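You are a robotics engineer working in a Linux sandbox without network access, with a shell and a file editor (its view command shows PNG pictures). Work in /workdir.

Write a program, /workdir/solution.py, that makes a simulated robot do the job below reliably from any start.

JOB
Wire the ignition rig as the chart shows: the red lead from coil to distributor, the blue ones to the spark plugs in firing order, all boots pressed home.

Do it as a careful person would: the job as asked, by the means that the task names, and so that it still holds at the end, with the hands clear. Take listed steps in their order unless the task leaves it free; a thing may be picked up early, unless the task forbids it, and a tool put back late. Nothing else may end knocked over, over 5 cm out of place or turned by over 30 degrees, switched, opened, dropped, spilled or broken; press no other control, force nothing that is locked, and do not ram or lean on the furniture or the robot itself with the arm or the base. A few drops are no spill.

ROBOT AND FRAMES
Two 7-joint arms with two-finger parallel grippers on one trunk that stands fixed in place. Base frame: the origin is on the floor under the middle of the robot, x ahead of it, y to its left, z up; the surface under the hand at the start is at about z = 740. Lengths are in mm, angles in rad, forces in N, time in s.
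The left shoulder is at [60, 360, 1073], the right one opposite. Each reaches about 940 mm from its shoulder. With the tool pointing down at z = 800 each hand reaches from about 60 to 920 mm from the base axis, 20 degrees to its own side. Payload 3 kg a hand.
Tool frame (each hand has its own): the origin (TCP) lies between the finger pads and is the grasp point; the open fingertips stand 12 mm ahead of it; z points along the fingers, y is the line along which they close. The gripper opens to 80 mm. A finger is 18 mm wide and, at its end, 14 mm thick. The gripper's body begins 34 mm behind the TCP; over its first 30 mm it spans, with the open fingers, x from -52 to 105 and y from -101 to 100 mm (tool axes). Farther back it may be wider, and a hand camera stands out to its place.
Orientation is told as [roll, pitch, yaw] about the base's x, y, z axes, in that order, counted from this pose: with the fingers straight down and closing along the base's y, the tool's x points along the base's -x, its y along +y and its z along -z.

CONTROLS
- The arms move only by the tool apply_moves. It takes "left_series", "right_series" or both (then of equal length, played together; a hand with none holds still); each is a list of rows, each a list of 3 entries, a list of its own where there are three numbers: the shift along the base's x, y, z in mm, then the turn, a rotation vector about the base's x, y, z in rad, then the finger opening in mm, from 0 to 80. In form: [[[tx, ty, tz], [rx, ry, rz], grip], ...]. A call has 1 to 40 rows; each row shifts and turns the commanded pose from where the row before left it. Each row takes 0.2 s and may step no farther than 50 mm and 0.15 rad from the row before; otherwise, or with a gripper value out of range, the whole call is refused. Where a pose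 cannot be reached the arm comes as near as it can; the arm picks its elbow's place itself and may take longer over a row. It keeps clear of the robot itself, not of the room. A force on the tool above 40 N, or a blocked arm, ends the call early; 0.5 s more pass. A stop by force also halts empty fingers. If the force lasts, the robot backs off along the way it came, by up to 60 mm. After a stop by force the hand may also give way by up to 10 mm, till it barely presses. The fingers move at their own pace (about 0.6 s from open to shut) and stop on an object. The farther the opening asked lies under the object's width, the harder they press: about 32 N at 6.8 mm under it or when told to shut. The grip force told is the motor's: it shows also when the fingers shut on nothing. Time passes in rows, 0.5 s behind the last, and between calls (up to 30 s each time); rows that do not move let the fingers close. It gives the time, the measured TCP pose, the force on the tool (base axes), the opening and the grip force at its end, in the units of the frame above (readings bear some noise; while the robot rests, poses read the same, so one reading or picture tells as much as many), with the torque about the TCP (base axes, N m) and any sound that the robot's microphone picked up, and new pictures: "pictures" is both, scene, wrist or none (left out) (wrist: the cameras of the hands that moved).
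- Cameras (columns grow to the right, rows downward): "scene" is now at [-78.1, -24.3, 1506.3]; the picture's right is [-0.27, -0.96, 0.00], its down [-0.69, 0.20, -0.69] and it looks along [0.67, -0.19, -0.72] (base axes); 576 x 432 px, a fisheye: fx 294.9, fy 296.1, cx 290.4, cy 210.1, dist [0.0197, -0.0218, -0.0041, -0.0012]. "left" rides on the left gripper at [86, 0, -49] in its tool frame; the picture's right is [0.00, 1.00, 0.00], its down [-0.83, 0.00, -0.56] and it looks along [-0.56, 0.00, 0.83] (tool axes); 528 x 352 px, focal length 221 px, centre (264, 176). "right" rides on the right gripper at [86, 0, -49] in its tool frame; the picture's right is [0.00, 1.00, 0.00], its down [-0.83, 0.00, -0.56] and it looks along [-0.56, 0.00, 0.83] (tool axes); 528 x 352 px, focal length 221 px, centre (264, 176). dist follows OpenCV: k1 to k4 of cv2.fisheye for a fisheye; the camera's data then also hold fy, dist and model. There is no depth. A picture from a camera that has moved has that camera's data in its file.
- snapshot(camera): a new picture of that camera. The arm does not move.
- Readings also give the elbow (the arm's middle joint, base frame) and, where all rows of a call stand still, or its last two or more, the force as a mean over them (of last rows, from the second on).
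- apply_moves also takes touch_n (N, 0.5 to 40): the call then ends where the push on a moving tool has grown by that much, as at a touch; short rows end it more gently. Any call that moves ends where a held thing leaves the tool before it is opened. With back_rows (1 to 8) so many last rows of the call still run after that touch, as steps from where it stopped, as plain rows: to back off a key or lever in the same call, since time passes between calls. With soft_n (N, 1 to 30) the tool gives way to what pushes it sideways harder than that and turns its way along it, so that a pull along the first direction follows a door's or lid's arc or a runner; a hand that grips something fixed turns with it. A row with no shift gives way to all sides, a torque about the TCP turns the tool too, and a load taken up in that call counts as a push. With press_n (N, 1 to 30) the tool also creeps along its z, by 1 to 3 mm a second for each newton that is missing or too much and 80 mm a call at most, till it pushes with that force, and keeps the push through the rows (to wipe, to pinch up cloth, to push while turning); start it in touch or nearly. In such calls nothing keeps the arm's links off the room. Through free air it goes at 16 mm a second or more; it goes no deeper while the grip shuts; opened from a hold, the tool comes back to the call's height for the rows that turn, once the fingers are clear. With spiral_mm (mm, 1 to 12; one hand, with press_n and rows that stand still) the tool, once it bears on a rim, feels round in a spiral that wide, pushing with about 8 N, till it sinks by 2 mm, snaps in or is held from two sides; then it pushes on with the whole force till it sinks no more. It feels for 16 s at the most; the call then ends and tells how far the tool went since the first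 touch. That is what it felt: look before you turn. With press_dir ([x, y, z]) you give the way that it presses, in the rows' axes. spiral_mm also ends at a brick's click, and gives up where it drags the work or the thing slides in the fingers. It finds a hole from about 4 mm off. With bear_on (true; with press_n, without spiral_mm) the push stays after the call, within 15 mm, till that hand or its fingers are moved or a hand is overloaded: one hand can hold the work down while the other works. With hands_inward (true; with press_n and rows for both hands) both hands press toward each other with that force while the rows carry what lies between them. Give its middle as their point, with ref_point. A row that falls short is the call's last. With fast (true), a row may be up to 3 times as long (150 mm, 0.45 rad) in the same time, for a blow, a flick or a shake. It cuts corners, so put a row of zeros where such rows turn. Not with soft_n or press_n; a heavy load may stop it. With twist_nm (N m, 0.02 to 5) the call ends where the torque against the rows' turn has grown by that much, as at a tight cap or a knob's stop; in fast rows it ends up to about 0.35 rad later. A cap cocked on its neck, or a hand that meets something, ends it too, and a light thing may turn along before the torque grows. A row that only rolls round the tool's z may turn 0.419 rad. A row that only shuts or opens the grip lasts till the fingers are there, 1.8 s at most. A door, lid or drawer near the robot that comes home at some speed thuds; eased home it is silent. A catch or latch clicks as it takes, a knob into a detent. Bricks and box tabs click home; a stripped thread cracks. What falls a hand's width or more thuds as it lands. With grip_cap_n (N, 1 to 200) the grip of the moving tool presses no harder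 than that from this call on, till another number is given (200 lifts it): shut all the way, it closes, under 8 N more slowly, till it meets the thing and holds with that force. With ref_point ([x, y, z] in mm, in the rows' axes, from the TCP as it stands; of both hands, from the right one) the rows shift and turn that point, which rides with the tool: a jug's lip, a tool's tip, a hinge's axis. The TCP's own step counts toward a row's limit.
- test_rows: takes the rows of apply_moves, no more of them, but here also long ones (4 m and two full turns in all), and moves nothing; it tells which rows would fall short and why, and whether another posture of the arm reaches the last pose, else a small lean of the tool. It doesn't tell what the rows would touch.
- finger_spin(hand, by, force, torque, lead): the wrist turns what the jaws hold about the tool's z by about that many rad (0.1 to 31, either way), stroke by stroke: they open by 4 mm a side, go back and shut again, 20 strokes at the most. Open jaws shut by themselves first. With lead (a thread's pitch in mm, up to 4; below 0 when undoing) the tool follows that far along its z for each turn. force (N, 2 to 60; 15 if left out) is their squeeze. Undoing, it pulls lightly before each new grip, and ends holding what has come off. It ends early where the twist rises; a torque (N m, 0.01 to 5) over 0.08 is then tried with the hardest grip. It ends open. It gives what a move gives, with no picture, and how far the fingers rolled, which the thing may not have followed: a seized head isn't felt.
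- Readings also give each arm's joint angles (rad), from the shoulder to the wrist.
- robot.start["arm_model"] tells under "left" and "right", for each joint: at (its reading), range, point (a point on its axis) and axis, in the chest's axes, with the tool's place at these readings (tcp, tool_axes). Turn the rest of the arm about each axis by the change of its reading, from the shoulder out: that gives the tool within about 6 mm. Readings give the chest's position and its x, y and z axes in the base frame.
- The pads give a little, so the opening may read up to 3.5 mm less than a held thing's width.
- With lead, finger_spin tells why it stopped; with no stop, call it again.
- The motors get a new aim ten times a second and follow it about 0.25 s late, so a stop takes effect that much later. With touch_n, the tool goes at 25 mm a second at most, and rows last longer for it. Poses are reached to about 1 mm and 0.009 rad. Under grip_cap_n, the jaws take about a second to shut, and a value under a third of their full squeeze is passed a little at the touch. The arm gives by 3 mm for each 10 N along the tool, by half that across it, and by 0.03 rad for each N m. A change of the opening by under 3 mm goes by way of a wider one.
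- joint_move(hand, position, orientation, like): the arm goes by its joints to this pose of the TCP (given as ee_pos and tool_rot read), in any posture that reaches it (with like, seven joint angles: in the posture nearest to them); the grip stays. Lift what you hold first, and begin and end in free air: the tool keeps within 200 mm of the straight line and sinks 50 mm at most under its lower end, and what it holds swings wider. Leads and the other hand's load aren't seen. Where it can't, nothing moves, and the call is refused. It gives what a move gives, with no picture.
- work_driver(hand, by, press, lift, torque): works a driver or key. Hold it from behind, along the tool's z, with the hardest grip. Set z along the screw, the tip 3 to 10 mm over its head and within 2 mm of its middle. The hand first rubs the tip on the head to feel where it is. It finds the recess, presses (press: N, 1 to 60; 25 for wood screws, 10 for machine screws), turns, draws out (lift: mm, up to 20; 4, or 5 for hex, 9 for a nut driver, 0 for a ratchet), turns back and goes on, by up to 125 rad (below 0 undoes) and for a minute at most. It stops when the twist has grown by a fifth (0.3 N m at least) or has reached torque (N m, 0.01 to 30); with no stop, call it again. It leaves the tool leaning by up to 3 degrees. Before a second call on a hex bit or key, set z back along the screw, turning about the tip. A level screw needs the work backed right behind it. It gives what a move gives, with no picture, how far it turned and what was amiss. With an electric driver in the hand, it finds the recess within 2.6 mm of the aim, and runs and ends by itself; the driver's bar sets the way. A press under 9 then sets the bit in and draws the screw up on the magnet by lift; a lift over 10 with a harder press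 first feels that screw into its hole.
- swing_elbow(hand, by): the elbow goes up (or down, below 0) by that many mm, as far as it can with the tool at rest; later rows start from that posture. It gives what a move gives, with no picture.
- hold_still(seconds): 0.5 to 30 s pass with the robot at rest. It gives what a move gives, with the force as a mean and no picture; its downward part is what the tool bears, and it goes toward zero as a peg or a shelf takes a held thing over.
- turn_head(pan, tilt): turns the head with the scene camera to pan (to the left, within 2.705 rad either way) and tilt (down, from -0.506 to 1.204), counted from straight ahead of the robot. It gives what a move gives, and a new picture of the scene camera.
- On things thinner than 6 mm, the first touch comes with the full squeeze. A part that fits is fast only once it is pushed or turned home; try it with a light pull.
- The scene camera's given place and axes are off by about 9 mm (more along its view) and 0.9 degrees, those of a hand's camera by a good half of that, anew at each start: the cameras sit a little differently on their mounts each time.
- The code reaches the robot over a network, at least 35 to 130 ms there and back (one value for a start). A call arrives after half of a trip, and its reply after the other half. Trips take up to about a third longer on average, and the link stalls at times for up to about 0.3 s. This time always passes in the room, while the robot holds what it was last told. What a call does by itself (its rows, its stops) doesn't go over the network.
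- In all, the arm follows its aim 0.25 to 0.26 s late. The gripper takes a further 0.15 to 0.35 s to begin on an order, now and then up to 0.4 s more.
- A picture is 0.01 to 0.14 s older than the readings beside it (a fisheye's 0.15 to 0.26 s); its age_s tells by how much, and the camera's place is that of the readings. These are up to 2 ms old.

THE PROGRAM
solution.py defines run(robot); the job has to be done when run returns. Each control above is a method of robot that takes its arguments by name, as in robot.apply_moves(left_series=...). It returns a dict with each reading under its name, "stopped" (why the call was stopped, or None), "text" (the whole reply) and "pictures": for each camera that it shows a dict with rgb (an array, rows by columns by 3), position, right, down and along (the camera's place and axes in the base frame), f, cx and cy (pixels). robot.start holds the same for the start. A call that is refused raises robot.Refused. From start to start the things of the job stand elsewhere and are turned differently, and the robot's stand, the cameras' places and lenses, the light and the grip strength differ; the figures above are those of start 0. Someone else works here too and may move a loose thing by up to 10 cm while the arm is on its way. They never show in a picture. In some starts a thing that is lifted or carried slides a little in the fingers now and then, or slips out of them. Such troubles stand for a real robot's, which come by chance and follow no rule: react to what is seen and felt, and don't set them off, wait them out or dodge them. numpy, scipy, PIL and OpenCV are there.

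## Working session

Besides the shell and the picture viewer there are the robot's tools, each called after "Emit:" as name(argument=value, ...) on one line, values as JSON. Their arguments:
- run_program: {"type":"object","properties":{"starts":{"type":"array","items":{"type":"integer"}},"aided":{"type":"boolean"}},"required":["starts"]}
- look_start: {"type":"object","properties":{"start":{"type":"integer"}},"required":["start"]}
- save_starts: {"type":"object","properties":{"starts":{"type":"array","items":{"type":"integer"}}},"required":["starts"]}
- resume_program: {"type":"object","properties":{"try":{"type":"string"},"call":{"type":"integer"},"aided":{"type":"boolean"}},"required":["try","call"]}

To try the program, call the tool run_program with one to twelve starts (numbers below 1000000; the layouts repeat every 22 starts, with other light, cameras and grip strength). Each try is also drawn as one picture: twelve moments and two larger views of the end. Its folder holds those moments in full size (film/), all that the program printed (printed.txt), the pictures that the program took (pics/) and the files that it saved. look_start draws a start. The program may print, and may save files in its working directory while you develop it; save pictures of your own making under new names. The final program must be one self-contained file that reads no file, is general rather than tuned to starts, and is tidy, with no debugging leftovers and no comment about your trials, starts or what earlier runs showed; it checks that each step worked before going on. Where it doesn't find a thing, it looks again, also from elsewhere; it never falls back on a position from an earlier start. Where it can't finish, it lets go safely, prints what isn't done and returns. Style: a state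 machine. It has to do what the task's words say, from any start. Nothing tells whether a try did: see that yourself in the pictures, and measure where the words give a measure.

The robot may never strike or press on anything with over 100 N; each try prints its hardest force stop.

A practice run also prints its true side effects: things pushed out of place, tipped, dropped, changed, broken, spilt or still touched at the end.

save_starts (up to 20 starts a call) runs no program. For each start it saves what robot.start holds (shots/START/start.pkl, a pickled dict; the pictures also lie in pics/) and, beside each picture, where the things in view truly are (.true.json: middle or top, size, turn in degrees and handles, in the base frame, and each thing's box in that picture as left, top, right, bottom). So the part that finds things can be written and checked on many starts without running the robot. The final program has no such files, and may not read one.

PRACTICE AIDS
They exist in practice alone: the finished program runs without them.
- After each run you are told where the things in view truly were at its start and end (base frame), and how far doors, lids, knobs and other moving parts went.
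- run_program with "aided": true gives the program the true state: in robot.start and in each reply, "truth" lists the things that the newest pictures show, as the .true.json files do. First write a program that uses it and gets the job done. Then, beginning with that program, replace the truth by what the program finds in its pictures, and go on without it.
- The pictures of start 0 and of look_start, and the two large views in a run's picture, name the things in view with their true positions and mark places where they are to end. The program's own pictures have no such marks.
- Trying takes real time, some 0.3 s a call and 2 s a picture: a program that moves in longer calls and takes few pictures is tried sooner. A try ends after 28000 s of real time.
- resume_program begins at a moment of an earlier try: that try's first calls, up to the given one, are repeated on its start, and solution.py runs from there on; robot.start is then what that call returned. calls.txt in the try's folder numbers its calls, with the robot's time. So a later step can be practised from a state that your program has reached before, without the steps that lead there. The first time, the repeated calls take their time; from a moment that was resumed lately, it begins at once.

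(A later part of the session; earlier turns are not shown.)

```bash
cd /workdir && cat src/50_arm.py src/60_errands.py
```

```text
# ---------------------------------------------------------------- the arms

class Link:
    """The robot and its newest readings."""

    def __init__(self, robot):
        self.robot, self.readings = robot, robot.start

    def call(self, control, **arguments):
        try:
            reply = getattr(self.robot, control)(**arguments)
        except self.robot.Refused as refusal:
            raise Refusal("%s was refused: %s" % (control, refusal))
        if control != "snapshot":
            self.readings = reply
        return reply


def easiest_route(layers, costs):
    """One posture from each layer, each close to the one before, at the least cost; None where there is no such."""
    total, links = costs[0], []
    for before, layer, own in zip(layers, layers[1:], costs[1:]):
        step = cdist(layer, before)
        totals = total + np.where(step < 0.9, 6 * step ** 2, np.inf)
        total = own + totals.min(1)
        links.append(totals.argmin(1))
        if np.isinf(total).all():
            return None
    picks = [total.argmin()]
    for link in reversed(links):
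        picks.insert(0, link[picks[0]])
    return np.array([layer[i] for layer, i in zip(layers, picks)])


class Arm:
    """Plans and makes the moves of one arm."""

    FLIP = np.diag([-1.0, 1.0, -1.0])
    MARKS = np.array([[0, 0, 0], [0, 100, -40], [0, -100, -40], [90, 0, -50]])
    REST = np.array([-0.1, -1.1, 0.0, 2.85, 0.0, 1.2, -1.6])

    def __init__(self, link, name):
        self.link, self.name, self.side = link, name, SIDE[name]
        start = link.robot.start
        chest = Pose(np.array(start["chest position"]), np.array(start["chest axes"]).T)
        self.joints = Kinematics(start["arm_model"][name], chest)
        self.camera = Camera(start["pictures"][name], self.pose)
        self.opening, self.rest = 80.0, self.REST.copy()

    def reading(self, what):
        return np.array(self.link.readings["%s_%s" % (self.name, what)], float)

    @property
    def pose(self):
        return Pose(self.reading("ee_pos"), Rotation.from_euler("xyz", self.reading("tool_rot")).as_matrix() @ self.FLIP)

    @property
    def q(self):
        return self.reading("joint angles")

    @property
    def width(self):
        return float(self.reading("width"))

    @property
    def tug(self):
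        """The force on the hand, but for an upward push."""
        return norm(np.minimum(self.reading("force"), [np.inf, np.inf, 0]))

    def balls(self):
        """This arm as an obstacle to the other one."""
        links = self.joints.forward(self.q[None])[2]
        return np.vstack([balls(links, LINK_RADIUS + 20), balls(self.pose.world(HAND_BALLS[:, :3]), HAND_BALLS[:, 3] + 20)])

    def picture(self):
        rgb = self.link.call("snapshot", camera=self.name)["pictures"][self.name]["rgb"]
        return View(self.camera, self.pose, self.width, rgb)

    # -- planning

    def choices(self, pose, width, obstacles):
        """The postures that reach a pose within its slack without touching anything, and what each costs."""
        found, costs = [np.zeros((0, 7))], [np.zeros(0)]
        steps = int(pose.slack / 0.22)
        for pitch in 0.22 * np.arange(-steps, steps + 1):
            pitched = Pose(pose.p, pose.R @ turn([0, pitch, 0]))
            gap = obstacles.hand_gap(pitched, width)
            q = self.joints.postures(pitched) if gap > 0 else []
            if len(q):
                room = obstacles.gap(self.joints.forward(q)[2]).min(1) - LINK_RADIUS
                cost = self.joints.strain(q) + 3 * pitch ** 2 + 0.05 * (max(25 - gap, 0) + np.maximum(60 - room, 0))
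                if obstacles.soft and steps:
                    cost += 0.1 * max(15 - obstacles.soft.hand_gap(pitched, width), 0)
                found.append(q[room > 12])
                costs.append(cost[room > 12])
        return np.vstack(found), np.concatenate(costs)

    def plan(self, legs, width, obstacles, from_here=True):
        """The easiest postures along legs (lists of poses), one array a leg, or None where there are none."""
        starts = [self.pose if from_here else legs[0][0]] + [leg[-1] for leg in legs]
        layers = [(-1, self.q[None], np.zeros(1))] if from_here else []
        for number, leg in enumerate(legs):
            for pose in subdivide([starts[number]] + leg):
                layers.append((number, *self.choices(pose, width, obstacles)))
                if not len(layers[-1][1]):
                    return None
        for pauses in (1, 4):  # with pauses, the elbow has time to swing round
            numbers, postures, costs = zip(*(layer for layer in layers for _ in range(pauses)))
            route = easiest_route(postures, costs)
            if route is not None:
                return [route[np.equal(numbers, number)] for number in range(len(legs))]
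        return None

    def marks(self, q):
        p, R, _ = self.joints.forward(q)
        return p[:, None] + self.MARKS @ R.transpose(0, 2, 1)

    # -- moving

    def place(self, pose, like=None):
        """Goes to a pose by the joints or, where that is refused and the pose is near, along a straight line."""
        before = self.tug
        try:
            reply = self.link.call("joint_move", hand=self.name, position=pose.p.tolist(),
                                   orientation=Rotation.from_matrix(pose.R @ self.FLIP).as_euler("xyz").tolist(),
                                   like=(self.q if like is None else like).tolist())
        except Refusal:
            if np.greater(self.pose.gap(pose), (60, 0.5)).any():
                raise
            reply = self.shift(pose.p - self.pose.p, 6, rotvec(pose.R @ self.pose.R.T))
            if not reply["stopped"] and self.pose.gap(pose)[0] > 6:
                raise
        if reply["stopped"] or self.tug > max(before + 1, 6):
            raise Snag(reply["stopped"] or "the %s hand is caught on something" % self.name)

    def follow(self, route, obstacles, stride=700):
        """Goes through planned postures, leaving out those that an even joint move passes closely enough."""
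        route = np.vstack([self.q, route])
        poses = [self.joints.pose(q) for q in route]
        allowed = np.clip([obstacles.hand_gap(pose, self.width) / 2 for pose in poses], 4, 25)
        i = 0
        while i < len(route) - 1:
            j = i + 1
            while (j < len(route) - 1 and norm(poses[j + 1].p - poses[i].p) < stride
                   and self.passes(route[i:j + 2], allowed[i:j + 2])):
                j += 1
            try:
                self.place(poses[j], route[j])
                i = j
            except Refusal:
                if j == i + 1:
                    raise
                stride = 0

    def retrace(self, route, obstacles):
        """Goes back to the beginning of a route that it has followed part of the way."""
        nearest = norm(route - self.q).argmin()
        self.follow(route[max(nearest - 1, 0)::-1], obstacles)

    def passes(self, route, allowed):
        even = self.marks(np.linspace(route[0], route[-1], 12 * len(route)))
        return (norm(even[:, None] - self.marks(route)).max(2).min(0) < allowed).all()

    def swing_to(self, goal, obstacles):
        """Changes posture high over the table, along the shortest of many bowed joint paths that is free."""
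        start = self.q
        if np.abs(goal - start).max() < 0.06:
            return
        stops = int(np.abs(goal - start).max() / 1.2) + 1
        share = np.linspace(0, 1, 8 * stops + 1)[:, None]
        for count in (1, 600):
            bows = np.random.default_rng(0).normal(size=(count, 1, 7)) * np.linspace(0, 0.8, count)[:, None, None]
            paths = start + share * (goal - start) + 4 * share * (1 - share) * bows
            p, R, links = self.joints.forward(paths.reshape(-1, 7))
            points = np.concatenate([links, p[:, None] + HAND_BALLS[:, :3] @ R.transpose(0, 2, 1)], 1)
            radii = np.r_[[LINK_RADIUS] * links.shape[1], HAND_BALLS[:, 3]]
            room = (np.minimum(obstacles.gap(points), points[..., 2] - CLEAR + 100) - radii).min(1).reshape(count, -1)
            free = (room.min(1) > min(room[0, 0], room[0, -1], 35) - 10) & (self.joints.leeway(paths).min((1, 2)) > 0)
            if free.any():
                length = norm(np.diff(p.reshape(count, -1, 3), axis=1)).sum(1) + 200 * norm(bows[:, 0])
                stride = 8 if count == 1 else 4
                for q in paths[np.where(free, length, np.inf).argmin(), stride::stride]:
                    self.place(self.joints.pose(q), q)
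                return
        raise Setback("the %s arm finds no free way to change its posture" % self.name)

    def look(self, eye, target, obstacles, roll=0.0):
        """Takes a picture of the target from a place high over the table."""
        best = (np.inf, None)
        for swivel in (0, 0.5, -0.5, 1.0, -1.0, 1.5, -1.5):
            pose = self.camera.aimed(eye, target, level(swivel - self.side * (np.pi / 2 + roll)))
            q, cost = self.choices(pose, self.width, obstacles)
            if len(q):
                cost = cost + swivel ** 2 + 0.1 * ((q - self.q) ** 2).sum(1)
                best = min(best, (cost.min(), q[cost.argmin()]), key=lambda option: option[0])
        if best[1] is None:
            raise Setback("the %s camera cannot get to %s" % (self.name, np.round(eye)))
        self.swing_to(best[1], obstacles)
        return self.picture()

    def way_out(self, away, obstacles):
        """Postures that lead up from the table: first as near to `away` as is free of leads, then straight up."""
        pose, ways = self.pose, []
        for by in [away, 60 * UP] + [30 * UP + reach * level(angle) for reach in (70, 140) for angle in np.arange(8) * np.pi / 4]:
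            way = [pose.shifted(by, 0.25), pose.shifted(by).at_height(CLEAR - 50, 0.7)]
            soft = obstacles.soft or obstacles
            crowding = sum(max(3 - soft.hand_gap(step, self.width), 0) for step in subdivide([pose] + way, 20))
            ways.append((crowding + norm(by - away) / 3, way))
        for _, way in sorted(ways, key=lambda option: option[0]):
            routes = self.plan([way], self.width, obstacles)
            if routes:
                return np.vstack([self.q, routes[0]])
        return None

    def withdraw(self, away, obstacles):
        """Backs away, rises clear of the table and goes to rest. Where a lead hooks it, it goes back and round it."""
        if self.tug > 4:
            self.grip(max(self.opening, 45))
        for _ in range(4):
            if self.pose.p[2] > CLEAR - 60:
                break
            route = self.way_out(away, obstacles)
            if route is None:
                self.shift(UP * 70, 10, touch_n=10)
                continue
            try:
                self.follow(route, obstacles, stride=110)
            except Snag:
                away = 140 * unit(across(np.cross(self.reading("wrist_torque"), self.reading("force")), UP)) + 20 * UP
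                self.grip(max(self.opening, 30))
                self.retrace(route, obstacles)
        self.swing_to(self.rest, obstacles)

    def shift(self, by, rows=1, swing=(0, 0, 0), **options):
        series = [[np.divide(by, rows).tolist(), np.divide(swing, rows).tolist(), self.opening]] * rows
        return self.link.call("apply_moves", **{self.name + "_series": series}, **options)

    def grip(self, opening):
        self.opening = float(opening)
        return self.shift([0, 0, 0])


# ---------------------------------------------------------------- ways to move a lead

HANG = np.array([-88.0, 75.0, -335.0])  # from a boot held level to the lead's free end, where it curls to the left


@dataclass(frozen=True)
class Grip:
    """How a hand holds a rod: it leans back, with its camera toward the rod's end (facing 1) or away from it (-1)."""
    lean: float
    facing: int

    def axes(self, ahead, side=UP):
        side = unit(across(side, ahead))
        x = self.facing * (np.cos(self.lean) * ahead + np.sin(self.lean) * side)
        z = np.sin(self.lean) * ahead - np.cos(self.lean) * side
        return np.column_stack([x, np.cross(z, x), z])


TOWER_GRIP = Grip(0.72, 1)
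BOOT_GRIPS = Grip(0.35, 1), Grip(0.2, -1), Grip(0.05, 1), TOWER_GRIP
CABLE_GRIPS = Grip(0.05, 1), Grip(0.05, -1)


@dataclass
class Hold:
    """A way to grip a lead: by its boot, or by the cable some way `back` from where the boot would be held."""
    lead: Lead
    grip: Grip
    back: float
    pose: Pose
    opening: float
    side: np.ndarray  # from where the fingers come

    @classmethod
    def on_boot(cls, lead, grip, side=UP):
        boot = lead.boot
        pose = Pose(boot.behind_mouth(boot.mould.hold) + side * 7.5, grip.axes(boot.axis, side))
        return cls(lead, grip, 0.0, pose.at_height(max(pose.p[2], TABLE + 16)), 2 * boot.mould.radius + 8, side)

    @classmethod
    def on_cable(cls, lead, index, grip):
        pose = Pose(lead.path[index], grip.axes(unit(across(lead.path[index - 2] - lead.path[index + 2], UP))))
        back = lead.boot.mould.length - lead.boot.mould.hold + index * Scene.STEP
        return cls(lead, grip, back, pose.at_height(max(pose.p[2] + 6, TABLE + 13.1)), 19.0, UP)

    @property
    def hang(self):
        """From the hand to the free end of the lifted lead, with x along the part that is held."""
        return HANG * (1, self.lead.curl, 1) if not self.back else np.array([-15, 0, HANG[2] + 0.6 * self.back])

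    def lift(self):
        return [self.pose.shifted(self.side * 45), self.pose.shifted(UP * 150 - 100 * across(self.pose.R[:, 2], UP), 0.45)]

    def hoist(self, goal, hand):
        """The way on which the lead, hanging free, gets to a pose; a wide turn takes the camera round the outside."""
        halfway = self.pose.toward(goal, 0.5).R
        if self.pose.gap(goal)[1] > 2 and halfway[1, 0] * SIDE[hand] < 0:
            halfway = turn(UP * np.pi) @ halfway
        return self.lift() + [Pose(self.lift()[-1].p, halfway).at_height(TABLE - self.hang[2] + 80, 0.7), goal]


@dataclass
class Errand:
    """One pick and place: the hand goes along `legs`, then seats the boot on the post or else lays it down."""
    kind: str
    cost: float
    hand: str
    hold: Hold
    legs: list
    post: Post = None
    parking: dict = field(default_factory=dict)  # for the post on which the lead is left half-wired, its free end's place
    routes: list = None  # the arm's postures on the two legs of the approach and on the others

    def approach(self):
        above, aslant = self.hold.lift()
        return [[Pose(aslant.p, self.legs[0][:3][-1].R).at_height(CLEAR + 20, 0.7), aslant], [above]]


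class Errands:
    """Thinks up errands for the leads as they lie now."""

    # Where a lead's free end waits (x, and y from its post): apart from the others and from the later arches.
    PARKING = {"coil": (-185, -165), "plug 1": (-215, -180), "plug 2": (-285, -185),
               "plug 3": (-245, -180), "plug 4": (-285, -185)}
    # From which sides a hand can come to a tower, in degrees; the way round decides where the lead will arch.
    SIDES = {"centre": (-90, -105), "near left": (90, 105, 75), "far left": (-260, 100, -245, 115),
             "far right": (-95, -110), "near right": (-90, -105)}
    LOOP, SPLAY = 38, 125  # half the width between a laid lead's boots: as a rule, and when it is turned over
    ROLLS = (1.45, 1.2), (1.2, 1.1), (1.0, 1.0)  # of a hand that turns a lead over: as the free end lands, and at last

    def __init__(self, rig, leads, hard, misses):
        self.rig, self.leads, self.hard, self.misses = rig, leads, hard, misses

    def others(self, lead):
        return [other.balls() for other in self.leads if lead.far_boot not in (other.boot, other.far_boot)]

    def crowding(self, hold, own=True):
        """How far the hand would push into leads on its way to a hold; endless where it would touch the rig."""
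        poses = [hold.pose] + subdivide([hold.pose] + hold.lift(), 20)
        if min(self.hard.hand_gap(pose, hold.opening) for pose in poses) < 1.5:
            return np.inf
        mine = hold.lead.balls()
        held = norm(mine[:, :3] - hold.pose.p).argmin()
        mine = mine[own & (np.abs(np.arange(len(mine)) - held) > 7)]
        leads = Obstacles(self.others(hold.lead) + [mine], self.hard.wall)
        return max(2 - min(leads.hand_gap(pose, hold.opening) for pose in poses), 0)

    def holds(self, lead, grips, indices=()):
        """The best holds, each with its cost: on a lead's boot with these grips, or on these points of its cable."""
        on_table = self.rig.frame.local(lead.path)[:, 0] > Rig.NEAR_EDGE - 25
        options = [(0.5 * rank, Hold.on_boot(lead, grip)) for rank, grip in enumerate(grips) if lead.boot.seen]
        options += [(2 + index / 10, Hold.on_cable(lead, index, grip))
                    for index in indices if on_table[index] for grip in CABLE_GRIPS]
        options = [(cost + self.crowding(hold) + sum(3 for miss in self.misses if norm(miss - hold.pose.p) < 10), hold)
                   for cost, hold in options]
        return sorted((option for option in options if np.isfinite(option[0])), key=lambda option: option[0])[:6]

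    def to_tower(self, lead, name):
        """Errands that seat the lead's near boot on a tower of the distributor."""
        post, start = self.rig.posts[name], np.degrees(angle_about(UP, self.rig.ahead, lead.boot.axis))
        for cost, hold in self.holds(lead, [TOWER_GRIP]):
            for rank, degrees in enumerate(self.SIDES[name]):
                side = self.rig.heading(degrees)
                R, halfway = hold.grip.axes(post.axis, side), hold.grip.axes(unit(self.rig.heading((start + degrees) / 2) - UP))
                way = self.way_to_tower(hold, halfway, Pose(post.tip - R @ hold.pose.local(lead.boot.mouth), R), side)
                awkward = 0.3 * rank + 2 * (abs(degrees - start) > 200)
                yield Errand("seat", cost + awkward, "left" if side[1] > 0 else "right", hold, [way], post)

    def way_to_tower(self, hold, halfway, goal, side):
        """Comes to the tower from the side, so that leads over it are nudged away and not trapped under the boot."""
        world, ahead = self.rig.frame.world, self.rig.ahead
        if hold.lead.colour == "red":
            way = [hold.lift()[0], Pose(world([-150, -170, 150]), halfway, 0.7), goal.shifted(70 * (side + UP - ahead), 0.45)]
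        elif side[1] > 0:
            way = hold.lift() + [Pose(world([-140, 100, 250]), halfway, 0.7), goal.shifted(60 * side + 100 * UP, 0.25)]
        else:
            way = hold.lift() + [Pose(world([-190, -40, 260]), halfway, 0.7), goal.shifted(35 * side + 90 * UP - 50 * ahead, 0.45)]
        return way + [goal.shifted(35 * side + 20 * UP), goal.shifted(10 * UP)]

    def to_plug(self, lead, name):
        """Errands that lift the lead off the table, set its free end down where it is to wait, and seat its near boot."""
        rig, post, hand = self.rig, self.rig.posts[name], "right" if name == "coil" else "left"
        row = (0, rig.frame.local(post.tip)[1], 0)
        for (cost, hold), short in itertools.product(self.holds(lead, BOOT_GRIPS), (0, 25, 50)):
            R = hold.grip.axes(post.axis)
            goal = Pose(post.tip - R @ hold.pose.local(lead.boot.mouth), R)
            parking = np.add((*self.PARKING[name], 0), (0, short, 0))
            over = parking - turn(UP * np.radians(-20)) @ hold.hang
            way = [Pose(rig.frame.world(np.add(place, row)), hold.grip.axes(rig.heading(degrees)), slack)
                   for place, degrees, slack in ((over + 60 * UP, -20, 0), (over, -20, 0),
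                                                 (over + (0, 55, -110), -20, 0), ((-135, -35, 130), -10, 0))]
            legs = [hold.hoist(way[0], hand), way[1:] + [goal.shifted(40 * (UP - rig.ahead)), goal.shifted(-15 * rig.ahead)]]
            yield Errand("seat", cost + short / 15 + 2 * (hold.grip.facing < 0), hand, hold, legs, post,
                         {name: rig.frame.world(parking + row)})

    def anew(self, lead):
        """Errands that take a boot which is not home on its post, draw it back and seat it again."""
        post = self.rig.posts[lead.boot.post]
        ways = [(TOWER_GRIP, self.rig.heading(degrees)) for degrees in self.SIDES.get(post.name, ())]
        for grip, side in ways or [(grip, UP) for grip in BOOT_GRIPS]:
            hold, R = Hold.on_boot(lead, grip, side), grip.axes(post.axis, side)
            goal = Pose(post.tip - R @ hold.pose.local(lead.boot.mouth), R)
            hand = "right" if post.name == "coil" or side[1] < -0.5 else "left"
            yield Errand("seat anew", self.crowding(hold), hand, hold, [[hold.pose, goal]], post)

    def intrusion(self, points):
        """How far points reach into the ground in front of the plugs, over which the wired leads come to lie."""
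        x, y, _ = np.moveaxis(self.rig.frame.local(points), -1, 0)
        return (np.interp(x, (-220, -110), (305, 255)) - y).max(-1)

    def slots(self, lead, half_width):
        """Free places for a loose lead, each with its cost: for a blue one far to the left, for the red one right."""
        rig, blue = self.rig, lead.colour == "blue"
        loop = grid(range(-235, 26, 20), np.linspace(-1, 1, 7), [0])
        loop[:, 1] *= np.interp(loop[:, 0], (-200, 0), (self.LOOP, half_width))
        places = rig.frame.world(grid(range(-110, -9, 25), range(100, 631, 10) if blue else range(-380, -239, 20), [0]))
        R = rig.frame.R @ turn(UP * (0 if blue else -0.3))
        ground = places[:, None] + loop @ R.T
        free = cKDTree(np.vstack(self.others(lead) + [rig.balls])[:, :2]).query(ground[..., :2])[0]
        costs = 0.3 * (np.where(loop[:, 0] > -40, 40, 20) - free).max(1, initial=0)
        x, y, _ = np.moveaxis(rig.frame.local(ground), -1, 0)
        if blue:
            limit = Rig.LEFT_EDGE - (170 if lead.crossed else 45)  # a crossed lead may fall open to either side
            costs += 0.5 * np.maximum(y.max(1) - limit, 0) + 3 * (self.intrusion(ground) > -10) + (limit - y.max(1)) / 150
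        else:
            costs += np.hypot(x.mean(1) + 170, y.mean(1) + 240) / 150
        costs -= x.mean(1) / 300
        return [(costs[i], Pose(places[i], R)) for i in np.argsort(costs)[:6]]

    def to_side(self, lead):
        """Errands that lay a loose lead beside the rig. A crossed one only falls open when lifted by its upper leg."""
        slots, hand = self.slots(lead, self.LOOP), "left" if lead.colour == "blue" else "right"
        for end in (lead, lead.reversed()):
            kind = "uncross %+d" % end.curl if lead.crossed else "aside"
            awkward = 2 * end.pinned if lead.crossed else 1.5 * (end is not lead)
            for (cost, hold), (extra, slot) in itertools.product(self.holds(end, BOOT_GRIPS, range(3, 16, 2)), slots):
                down = Pose(slot.world([-hold.back, -self.LOOP * end.curl, 19]), hold.grip.axes(slot.R[:, 0]))
                over = Pose(slot.world((-15, 30 * end.curl, 0) - hold.hang), down.R, 0.25)
                legs = [hold.hoist(over.shifted(UP * 60, 0.25), hand), [over, down.shifted(UP * 40), down]]
                idle = not lead.crossed and norm(down.p - hold.pose.p) < 25
                yield Errand(kind, cost + awkward + extra + 6 * idle, hand, hold, legs)

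    def turn_over(self, lead):
        """Errands that lay a blue lead on its other side: the hand rolls it and spreads its legs the other way round."""
        curl, holds, slots = lead.curl, self.holds(lead, BOOT_GRIPS), self.slots(lead, self.SPLAY)
        for (cost, hold), (extra, slot), rolls in itertools.product(holds, slots, self.ROLLS):
            first, last = (turn(-curl * roll * ahead) @ hold.grip.axes(ahead)
                           for roll, ahead in zip(rolls, (slot.R @ level(-0.6 * curl), slot.R @ level(0.4 * curl))))
            over = Pose(slot.world([15, -(self.SPLAY + 40) * curl, -HANG[2]]), first, 0.25)
            down = Pose(slot.world([-20, self.SPLAY * curl, 78 * rolls[1]]), last)
            legs = [hold.hoist(over.shifted(UP * 60, 0.25), "left"), [over, down.shifted(UP * 40), down]]
            yield Errand("turn over by %.1f" % rolls[0], cost + extra + 3 * (self.ROLLS[0][0] - rolls[0]), "left", hold, legs)

    def to_free_spot(self, lead):
        """Errands that draw the free end of a half-wired lead to where a leaning hand can take its boot."""
        rig, post, spots = self.rig, lead.far_boot.post, []
        for x, y in grid(range(-265, -139, 25), range(-235, -159, 25)):
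            axis = rig.heading(0.3 * x - 8)
            place = rig.frame.world([x, rig.frame.local(rig.posts[post].tip)[1] + y, BLACK.radius])
            boot = Boot(BLACK, place + BLACK.hold * axis, axis)
            if norm(place - lead.boot.middle) > 25:
                crowding = self.crowding(replace(Hold.on_boot(replace(lead, boot=boot), TOWER_GRIP), opening=40), own=False)
                spots.append((0.5 * crowding + norm(np.subtract((x, y), self.PARKING[post])) / 100, boot))
        spots = sorted(spots, key=lambda option: option[0])[:4]
        for (cost, hold), (extra, boot), hand in itertools.product(self.holds(lead, CABLE_GRIPS, range(3, 34, 2)), spots, SIDE):
            down = Pose(boot.behind_mouth(BLACK.hold + hold.back) + UP * 14, hold.grip.axes(boot.axis))
            lift = UP * (50 + hold.back / 2)
            yield Errand("draw by cable" if hold.back else "draw", 0.6 * cost + extra, hand, hold,
                         [[hold.pose.shifted(lift), down.shifted(lift), down]], parking={post: boot.middle})
```

```bash
cd /workdir && cat src/70_job.py
```

```text
# ---------------------------------------------------------------- the state machine

class State(Enum):
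    FIND_RIG = auto()
    READ_CHART = auto()
    SURVEY = auto()
    CHOOSE = auto()
    GRASP = auto()
    CARRY = auto()
    SEAT = auto()
    RELEASE = auto()
    RECOVER = auto()
    DONE = auto()


class Job:
    """Looks at the whole table, does the next errand, and so on until the rig is wired."""

    MOST_SETBACKS, MOST_ERRANDS = 25, 45
    # Places over the table, in the rig's frame, from which it is surveyed: the usual ones, then two more sets.
    OUTLOOKS = [{"left": [(-30, 70), (-290, 190), (-40, 330), (-290, 450), (-10, 560), (-200, 670)],
                 "right": [(-250, 30), (-30, -70), (-260, -250)]},
                {"left": [(-170, 20), (-20, 200), (-220, 350), (-130, 520)], "right": [(-150, -130), (-40, -340)]},
                {"left": [(-300, 80), (-150, 230), (-20, 450)], "right": [(-90, 60), (-300, -110), (-170, -380)]}]

    def __init__(self, robot):
        self.link = Link(robot)
        self.arms = {name: Arm(self.link, name) for name in SIDE}
        self.head = balls(robot.start["pictures"]["scene"]["position"] + 110 * unit(grid(*[(-1, -0.3, 0.3, 1)] * 3)), 0)
        self.rig = self.scene = self.errand = self.held = None
        self.wiring = {"coil": "centre"}  # the tower for each other post, in the order of the work
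        self.seated, self.leads = set(), []
        self.ajar = {}  # the boots that sit on their posts without being home
        self.free_ends = {}  # for each post with a half-wired lead, where the other boot was last seen
        self.tried, self.misses, self.furthest = Counter(), [], (-1, 0)
        self.setbacks = self.errands = 0

    def run(self):
        state = State.FIND_RIG
        while state is not State.DONE and self.setbacks < self.MOST_SETBACKS + 3:
            try:
                state = getattr(self, state.name.lower())()
            except Setback as setback:
                print("%s: %s" % (state.name.lower(), setback))
                self.setbacks += 1
                state = State.RECOVER
        undone = ["%s to the %s tower" % pair for pair in self.wiring.items() if not (self.seated - set(self.ajar)).issuperset(pair)]
        if len(self.wiring) == 1:
            undone.append("the blue leads")
        print("Not done: " + "; ".join(undone) if undone else "All five leads are wired and pressed home.")

    # -- helpers

    def obstacles(self, arm, carried=None):
        parts = [self.head] + [other.balls() for other in self.arms.values() if arm and other is not arm]
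        if self.rig is None:
            return Obstacles(parts, Rig.WALL)
        soft = [lead.balls() for lead in self.leads if carried not in (lead.boot, lead.far_boot)]
        return Obstacles(parts + [self.rig.balls], self.rig.frame.p[1] + Rig.WALL, soft)

    def tour(self, hand, sights):
        """One hand's views for those of the sights (eye, target, roll) that it can get to."""
        arm, views = self.arms[hand], []
        obstacles = self.obstacles(arm)
        if arm.opening < 80:
            arm.grip(80)
        for eye, target, roll in sights:
            try:
                views.append(arm.look(np.array(eye, float), np.array(target, float), obstacles, roll))
            except Setback as setback:
                print("view left out: %s" % setback)
        arm.swing_to(arm.rest, obstacles)
        return views

    def doubt(self, boot, far_boot):
        """How badly it fits with what has been done and seen so far that two boots belong to one lead."""
        if far_boot.post:
            partner = next(name for name, tower in self.wiring.items() if tower == far_boot.post)
            return -100 if boot.post == partner else 100 if boot.post else 10
        if boot.post in self.free_ends:
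            slid = (far_boot.middle - self.free_ends[boot.post]) @ self.rig.frame.R
            return 20 * np.tanh((norm(np.minimum(slid, 2.5 * slid)) / 120) ** 2) - 15  # a lead springs one way only
        return 100 if boot is far_boot else 0

    def make_out_leads(self, guess):
        """The leads in the newest survey; with `guess`, also those of which one boot is hidden."""
        scene, rig, leads = self.scene, self.rig, []
        self.ajar = {boot.post: boot for boot in map(scene.ajar, rig.posts.values()) if boot}
        seated = [rig.posts[name].seated() for name in sorted(self.seated - set(self.ajar))] + list(self.ajar.values())
        found = scene.loose_boots(rig, seated)
        for colour, count in (("red", 1), ("blue", 4)):
            mine = [boot for boot in seated if (boot.post in ("coil", "centre")) == (colour == "red")]
            boots = [boot for boot, cable in found if cable == colour]
            boots = [boot for boot in mine if len(boots + mine) <= 2 * count or scene.cable_at(boot)[1] > 0.25] + boots
            near = [boot for boot in boots if (boot.mould is ORANGE if colour == "blue" else boot.post != "centre")]
            far = [boot for boot in boots if boot.mould is BLACK and boot.post != "coil"]
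            pairs = sorted(scene.pair_up(colour, near, far, rig.floor, self.doubt), key=lambda pair: pair[1])
            sure = [lead for lead, cost in pairs[:count] if cost < (45 if guess else 22)]
            for boot in boots if guess else ():
                ends = [end for lead in sure for end in (lead.boot, lead.far_boot)]
                lone = all(norm(boot.middle - end.middle) > (1 if end.seen else 40) for end in ends)
                if lone and len(sure) < count and boot.post not in Rig.TOWERS:
                    sure.append(scene.follow(colour, boot, rig.floor, sure))
            leads += sure
        return leads

    def options(self):
        """The errands that would get on with the job, in groups, each group with a cost of its own."""
        errands = Errands(self.rig, self.leads, self.obstacles(None), self.misses)
        groups = [(-30, errands.anew(end)) for lead in self.leads for end in (lead, lead.reversed()) if end.boot.post in self.ajar]
        name = next((name for name in ("coil", "centre", "plug 2", "plug 4", "plug 3", "plug 1", *self.wiring.values())
                     if name not in self.seated), None)
        if name in self.wiring:
            groups += self.options_for_loose_leads(errands, name)
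        for lead in self.leads:
            x, y, z = self.rig.frame.local(lead.far_boot.middle)
            if lead.boot.post and not lead.far_boot.post and (lead.far_boot.seen or z < 80):
                if self.wiring[lead.boot.post] == name:
                    groups += [(0, errands.to_tower(lead.reversed(), name)), (9, errands.to_free_spot(lead.reversed()))]
                elif name in Rig.PLUGS and x > -190 and y > 90:  # it has sprung back in front of the plugs
                    groups.append((-5, errands.to_free_spot(lead.reversed())))
        return groups

    def options_for_loose_leads(self, errands, name):
        """Clears the ground in front of the plugs, but for one lead that can be taken first, and then plugs a lead in."""
        loose = [lead.reversed() if lead.colour == "red" and lead.curl > 0 else lead for lead in self.leads if not lead.posts]
        blue = sorted((lead for lead in loose if lead.colour == "blue"), key=lambda lead: lead.boot.middle[1])
        in_the_way = [lead for lead in blue if errands.intrusion(lead.balls()[:, :3]) > 0]
        self.note_progress(len(in_the_way))
        first = [lead for lead in in_the_way if lead.tidy and self.rig.frame.local(lead.boot.middle)[1] > 130
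                 and errands.crowding(Hold.on_boot(lead, BOOT_GRIPS[0])) < 3][-1:]
        to_clear = in_the_way if in_the_way != first else []
        groups = [(0.5 * rank + 1.5 * lead.tidy, lead, errands.to_side(lead)) for rank, lead in enumerate(to_clear)]
        if len(to_clear) == 1 and to_clear[0].curl > 0 and not to_clear[0].crossed:
            groups.append((0, to_clear[0], errands.turn_over(to_clear[0])))
        ready = [lead for lead in loose if lead not in blue] if name == "coil" else first or blue
        for rank, lead in enumerate(ready):
            cost = 0.5 * rank + 16 * bool(to_clear)
            groups.append((cost + 6, lead, errands.to_side(lead)))
            if lead.curl < 0:
                groups.append((cost + 15 * lead.crossed, lead, errands.to_plug(lead, name)))
            elif not lead.crossed:
                groups.append((cost + 2, lead, errands.turn_over(lead)))
        burden = {lead: {other: lies_on(other.balls(), lead.balls()) for other in loose if other is not lead} for lead in loose}
        groups += [(5, other, errands.to_side(other)) for lead in to_clear + ready
                   for other, sure in burden[lead].items() if sure > 0.4 and other not in to_clear]
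        return [(cost + 7 * max(burden[lead].values(), default=0), group) for cost, lead, group in groups]

    def note_progress(self, in_the_way):
        """Kinds of errand that were tried cost more, until the job has got further than ever."""
        if (len(self.seated), -in_the_way) > self.furthest:
            self.furthest = len(self.seated), -in_the_way
            self.tried.clear()

    def check_grip(self, arm):
        hold = self.errand.hold
        size = 2 * (CABLE_RADIUS if hold.back else hold.lead.boot.mould.radius)
        if not size - 2.5 < arm.width < size + 2.5:
            raise Setback("the fingers stand %.1f mm apart, not %.0f" % (arm.width, size))

    def let_go(self, arm):
        """Opens a hand and draws it out from under the leads that may lie over it."""
        pose = arm.pose
        if arm.opening == 0:
            arm.grip(arm.width + 7)
            arm.shift(-25 * pose.R[:, 2], 3)
        away = 35 * UP - 95 * across(pose.R[:, 2], UP)
        if self.rig and norm(pose.p - self.rig.posts["centre"].tip) < 90:
            away += 0.7 * (10 - self.rig.frame.local(pose.p)[0]) * self.rig.ahead
        arm.withdraw(away, self.obstacles(arm))

    # -- states

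    def find_rig(self):
        self.rig = None
        for arm in sorted(self.arms.values(), key=lambda arm: -arm.side * arm.pose.p[1]):
            arm.swing_to(arm.rest, self.obstacles(arm))
        y = (-110, 60, -280)[self.setbacks % 3]
        views = [view for hand, side in SIDE.items() for view in self.tour(
            hand, [((560, y + side * aside, TABLE + 430), (660, y, TABLE + 50), 0) for aside in (170, 30)])]
        place, clear = Scene(views).distributor()
        if clear < 0.4:
            raise Setback("the distributor is not in sight")
        self.rig = Rig(Pose(place, np.eye(3)))
        self.arms["right"].rest[0] = Arm.REST[0] - 0.55 * ramp(-place[1], 40, 210)  # room for the left arm
        sights = [((-10, 10, 290), (0, 0), 1.6), ((-70, 30, 290), (-60, 40), 1.2), ((0, 80, 290), (0, 0), 0.6),
                  ((-20, 20, 290), (-70, 10), 0), ((-50, 40, 300), (0, 0), -0.9), ((-90, 40, 470), (0, -30), 0),
                  ((-40, 130, 450), (-80, -20), 0.9)]
        for hand, side in SIDE.items():
            views += self.tour(hand, [(place + np.multiply(eye, (1, side, 1)), place + (x, side * y, Rig.TOWER_HEIGHT), roll)
                                      for eye, (x, y), roll in sights])
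        for arm in self.arms.values():
            arm.camera.balance(views, place + grid(range(-330, -60, 10), range(-400, 500, 10), [0]))
        corners = place + grid((-40, 40), (-40, 40), [Rig.TOWER_HEIGHT])
        frame, misfit = calibrate([view for view in views if sample(view.unhidden, view.pixels(corners)).all()],
                                  self.rig.frame)
        if misfit > 0.8:
            raise Setback("the towers do not show clearly")
        self.rig = Rig(frame)
        return State.READ_CHART

    def read_chart(self):
        self.wiring.update({"plug 1": "near left", "plug 3": "far left", "plug 4": "far right", "plug 2": "near right"})
        return State.SURVEY

    def survey(self):
        views, world = [], self.rig.frame.world
        for outlooks in self.OUTLOOKS:
            for hand, places in outlooks.items():
                near_only = not views and self.seated.issuperset(Rig.PLUGS)
                sights = [([x, y, 420], [0.3 * x - 105, y - 90 * SIDE[hand], 0]) for x, y in places if y < 400 or not near_only]
                if "centre" in self.seated and outlooks is self.OUTLOOKS[0]:
                    sights.insert(0, ([0, 200 * SIDE[hand], 300], [-20, 0, 120]))
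                views += self.tour(hand, [(world(eye), world(target), 0) for eye, target in sights])
            self.scene = Scene(views)
            leads = self.make_out_leads(guess=outlooks is not self.OUTLOOKS[0])
            if len(leads) == 5:
                self.seated = set().union(*(lead.posts for lead in leads))
                break
        self.leads = leads
        self.free_ends.update({lead.boot.post: lead.far_boot.middle for lead in leads if lead.boot.post and lead.far_boot.seen})
        return State.DONE if len(self.seated) == len(self.rig.posts) and not self.ajar else State.CHOOSE

    def choose(self):
        """Finds the cheapest errand that an arm can do. A group is worked out, and an errand planned, in its turn."""
        if self.errands >= self.MOST_ERRANDS:
            return State.DONE
        obstacles = {hand: self.obstacles(arm) for hand, arm in self.arms.items()}
        count, planned = itertools.count(), Counter()
        queue = sorted((cost, next(count), group) for cost, group in self.options())
        while queue:
            cost, _, entry = heapq.heappop(queue)
            if not isinstance(entry, Errand):
                for errand in entry:
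                    heapq.heappush(queue, (cost + errand.cost + 2.5 * self.tried[errand.kind], next(count), errand))
            elif entry.routes:
                self.errand = entry
                self.tried[entry.kind] += 1
                self.errands += 1
                return State.GRASP
            elif planned[entry.kind, entry.hand, id(entry.hold)] < 4:
                planned[entry.kind, entry.hand, id(entry.hold)] += 1
                arm = self.arms[entry.hand]
                entry.routes = arm.plan(entry.approach() + entry.legs, entry.hold.opening, obstacles[arm.name], from_here=False)
                if entry.routes:
                    cramped = 6 * max(0.3 - arm.joints.leeway(np.vstack(entry.routes)).min(), 0)
                    heapq.heappush(queue, (cost + cramped, next(count), entry))
        raise Setback("no hand can take the next lead; %d leads are in sight" % len(self.leads))

    def grasp(self):
        arm, hold = self.arms[self.errand.hand], self.errand.hold
        lead, views = hold.lead, []
        obstacles = self.obstacles(arm, lead.boot)
        self.misses.append(hold.pose.p)
        arm.grip(hold.opening)
        arm.swing_to(self.errand.routes[0][0], obstacles)
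        for route in self.errand.routes[:2]:
            arm.follow(route, obstacles)
            views.append(arm.picture())
        pose, boot, self.held = hold.pose, lead.boot, None
        if hold.back:
            near = lead.path[norm(lead.path - pose.p) < 30]
            if Scene(views[1:]).support(lead.colour, near).mean() < 0.5:
                raise Setback("the cable is no longer where it was")
        elif not boot.post:
            boot, _ = Scene(self.scene.views + views * 2).fit(lead.boot, 2.0)
            if Scene(views[1:]).contrast(boot.mould, boot.mouth[None], boot.axis[None])[0] < 0.25:
                raise Setback("the boot is no longer where it was")
            pose = Hold.on_boot(replace(lead, boot=boot), hold.grip).pose
        arm.place(pose.shifted(hold.side * 20))
        arm.place(pose)
        if norm(arm.reading("force")) > 18:
            raise Setback("a finger has come down on something")
        arm.grip(0)
        self.check_grip(arm)
        self.misses.pop()
        self.free_ends.pop(lead.far_boot.post, None)
        if not hold.back:
            pose = arm.pose
            self.held = Boot(boot.mould, pose.local(boot.mouth) * [1, 0, 1], unit(boot.axis @ pose.R * [1, 0, 1]))
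        return State.SEAT if boot.post else State.CARRY

    def carry(self):
        arm, (way, *laying) = self.arms[self.errand.hand], self.errand.routes[2:]
        obstacles = self.obstacles(arm, self.errand.hold.lead.boot)
        if arm.shift(UP * 40, 4, touch_n=5 + max(arm.reading("force")[2], 0))["stopped"]:
            raise Snag("the lead does not come up freely")
        arm.follow(way, obstacles, stride=700 if laying else 110 if self.errand.post else 50)
        self.check_grip(arm)
        if laying:
            self.link.call("hold_still", seconds=3.0)  # the hanging lead stops swinging
            arm.follow(laying[0], obstacles, stride=75)
            self.check_grip(arm)
        return State.SEAT if self.errand.post else State.RELEASE

    def seat(self):
        """Presses the boot on till it snaps. The cable may have tilted it in the fingers, so several tilts are tried."""
        arm, post = self.arms[self.errand.hand], self.errand.post
        pinch, planned = self.held.behind_mouth(post.mould.hold), self.errand.legs[-1][-1].R
        for tilt in (0.05, 0.17, -0.1) if post.name in Rig.TOWERS else (0, -0.1, 0.15):
            tilted = turn([0, tilt * self.errand.hold.grip.facing, 0])
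            mouth, R = pinch + tilted @ (self.held.mouth - pinch), planned @ tilted.T
            if self.obstacles(arm).hand_gap(Pose(post.seated().mouth - R @ mouth, R), arm.width) < 2:
                R = planned
            goal = Pose(post.tip - R @ mouth, R)
            arm.place(goal.shifted(-3 * post.axis))
            reply = arm.shift([0, 0, 0], 5, press_n=22, press_dir=post.axis.tolist(), spiral_mm=5)
            if "snap" in str(reply.get("heard")):
                self.seated.add(post.name)
                self.note_progress(0)
                return State.RELEASE
            arm.shift(((goal.p - arm.pose.p) @ post.axis - 10) * post.axis, 5)
            self.check_grip(arm)
        raise Setback("the boot does not go home on the %s" % post.name)

    def release(self):
        self.free_ends.update(self.errand.parking)
        self.let_go(self.arms[self.errand.hand])
        self.errand = None
        return State.SURVEY

    def recover(self):
        """Takes what a hand still holds back the way it came, lays it down and clears the hands."""
        errand, self.errand = self.errand, None
        if errand:
            arm, hold = self.arms[errand.hand], errand.hold
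            if arm.opening == 0 and arm.width > 3 and arm.pose.p[2] > hold.pose.p[2] + 15:
                if norm(arm.pose.p - hold.pose.p) > 60:
                    arm.retrace(np.vstack(errand.routes[2:]), self.obstacles(arm, hold.lead.boot))
                arm.place(hold.pose.shifted(UP * 8))
        for arm in self.arms.values():
            self.let_go(arm)
        if self.setbacks >= self.MOST_SETBACKS:
            return State.DONE
        return State.SURVEY if len(self.wiring) > 1 else State.FIND_RIG


def run(robot):
    Job(robot).run()
```

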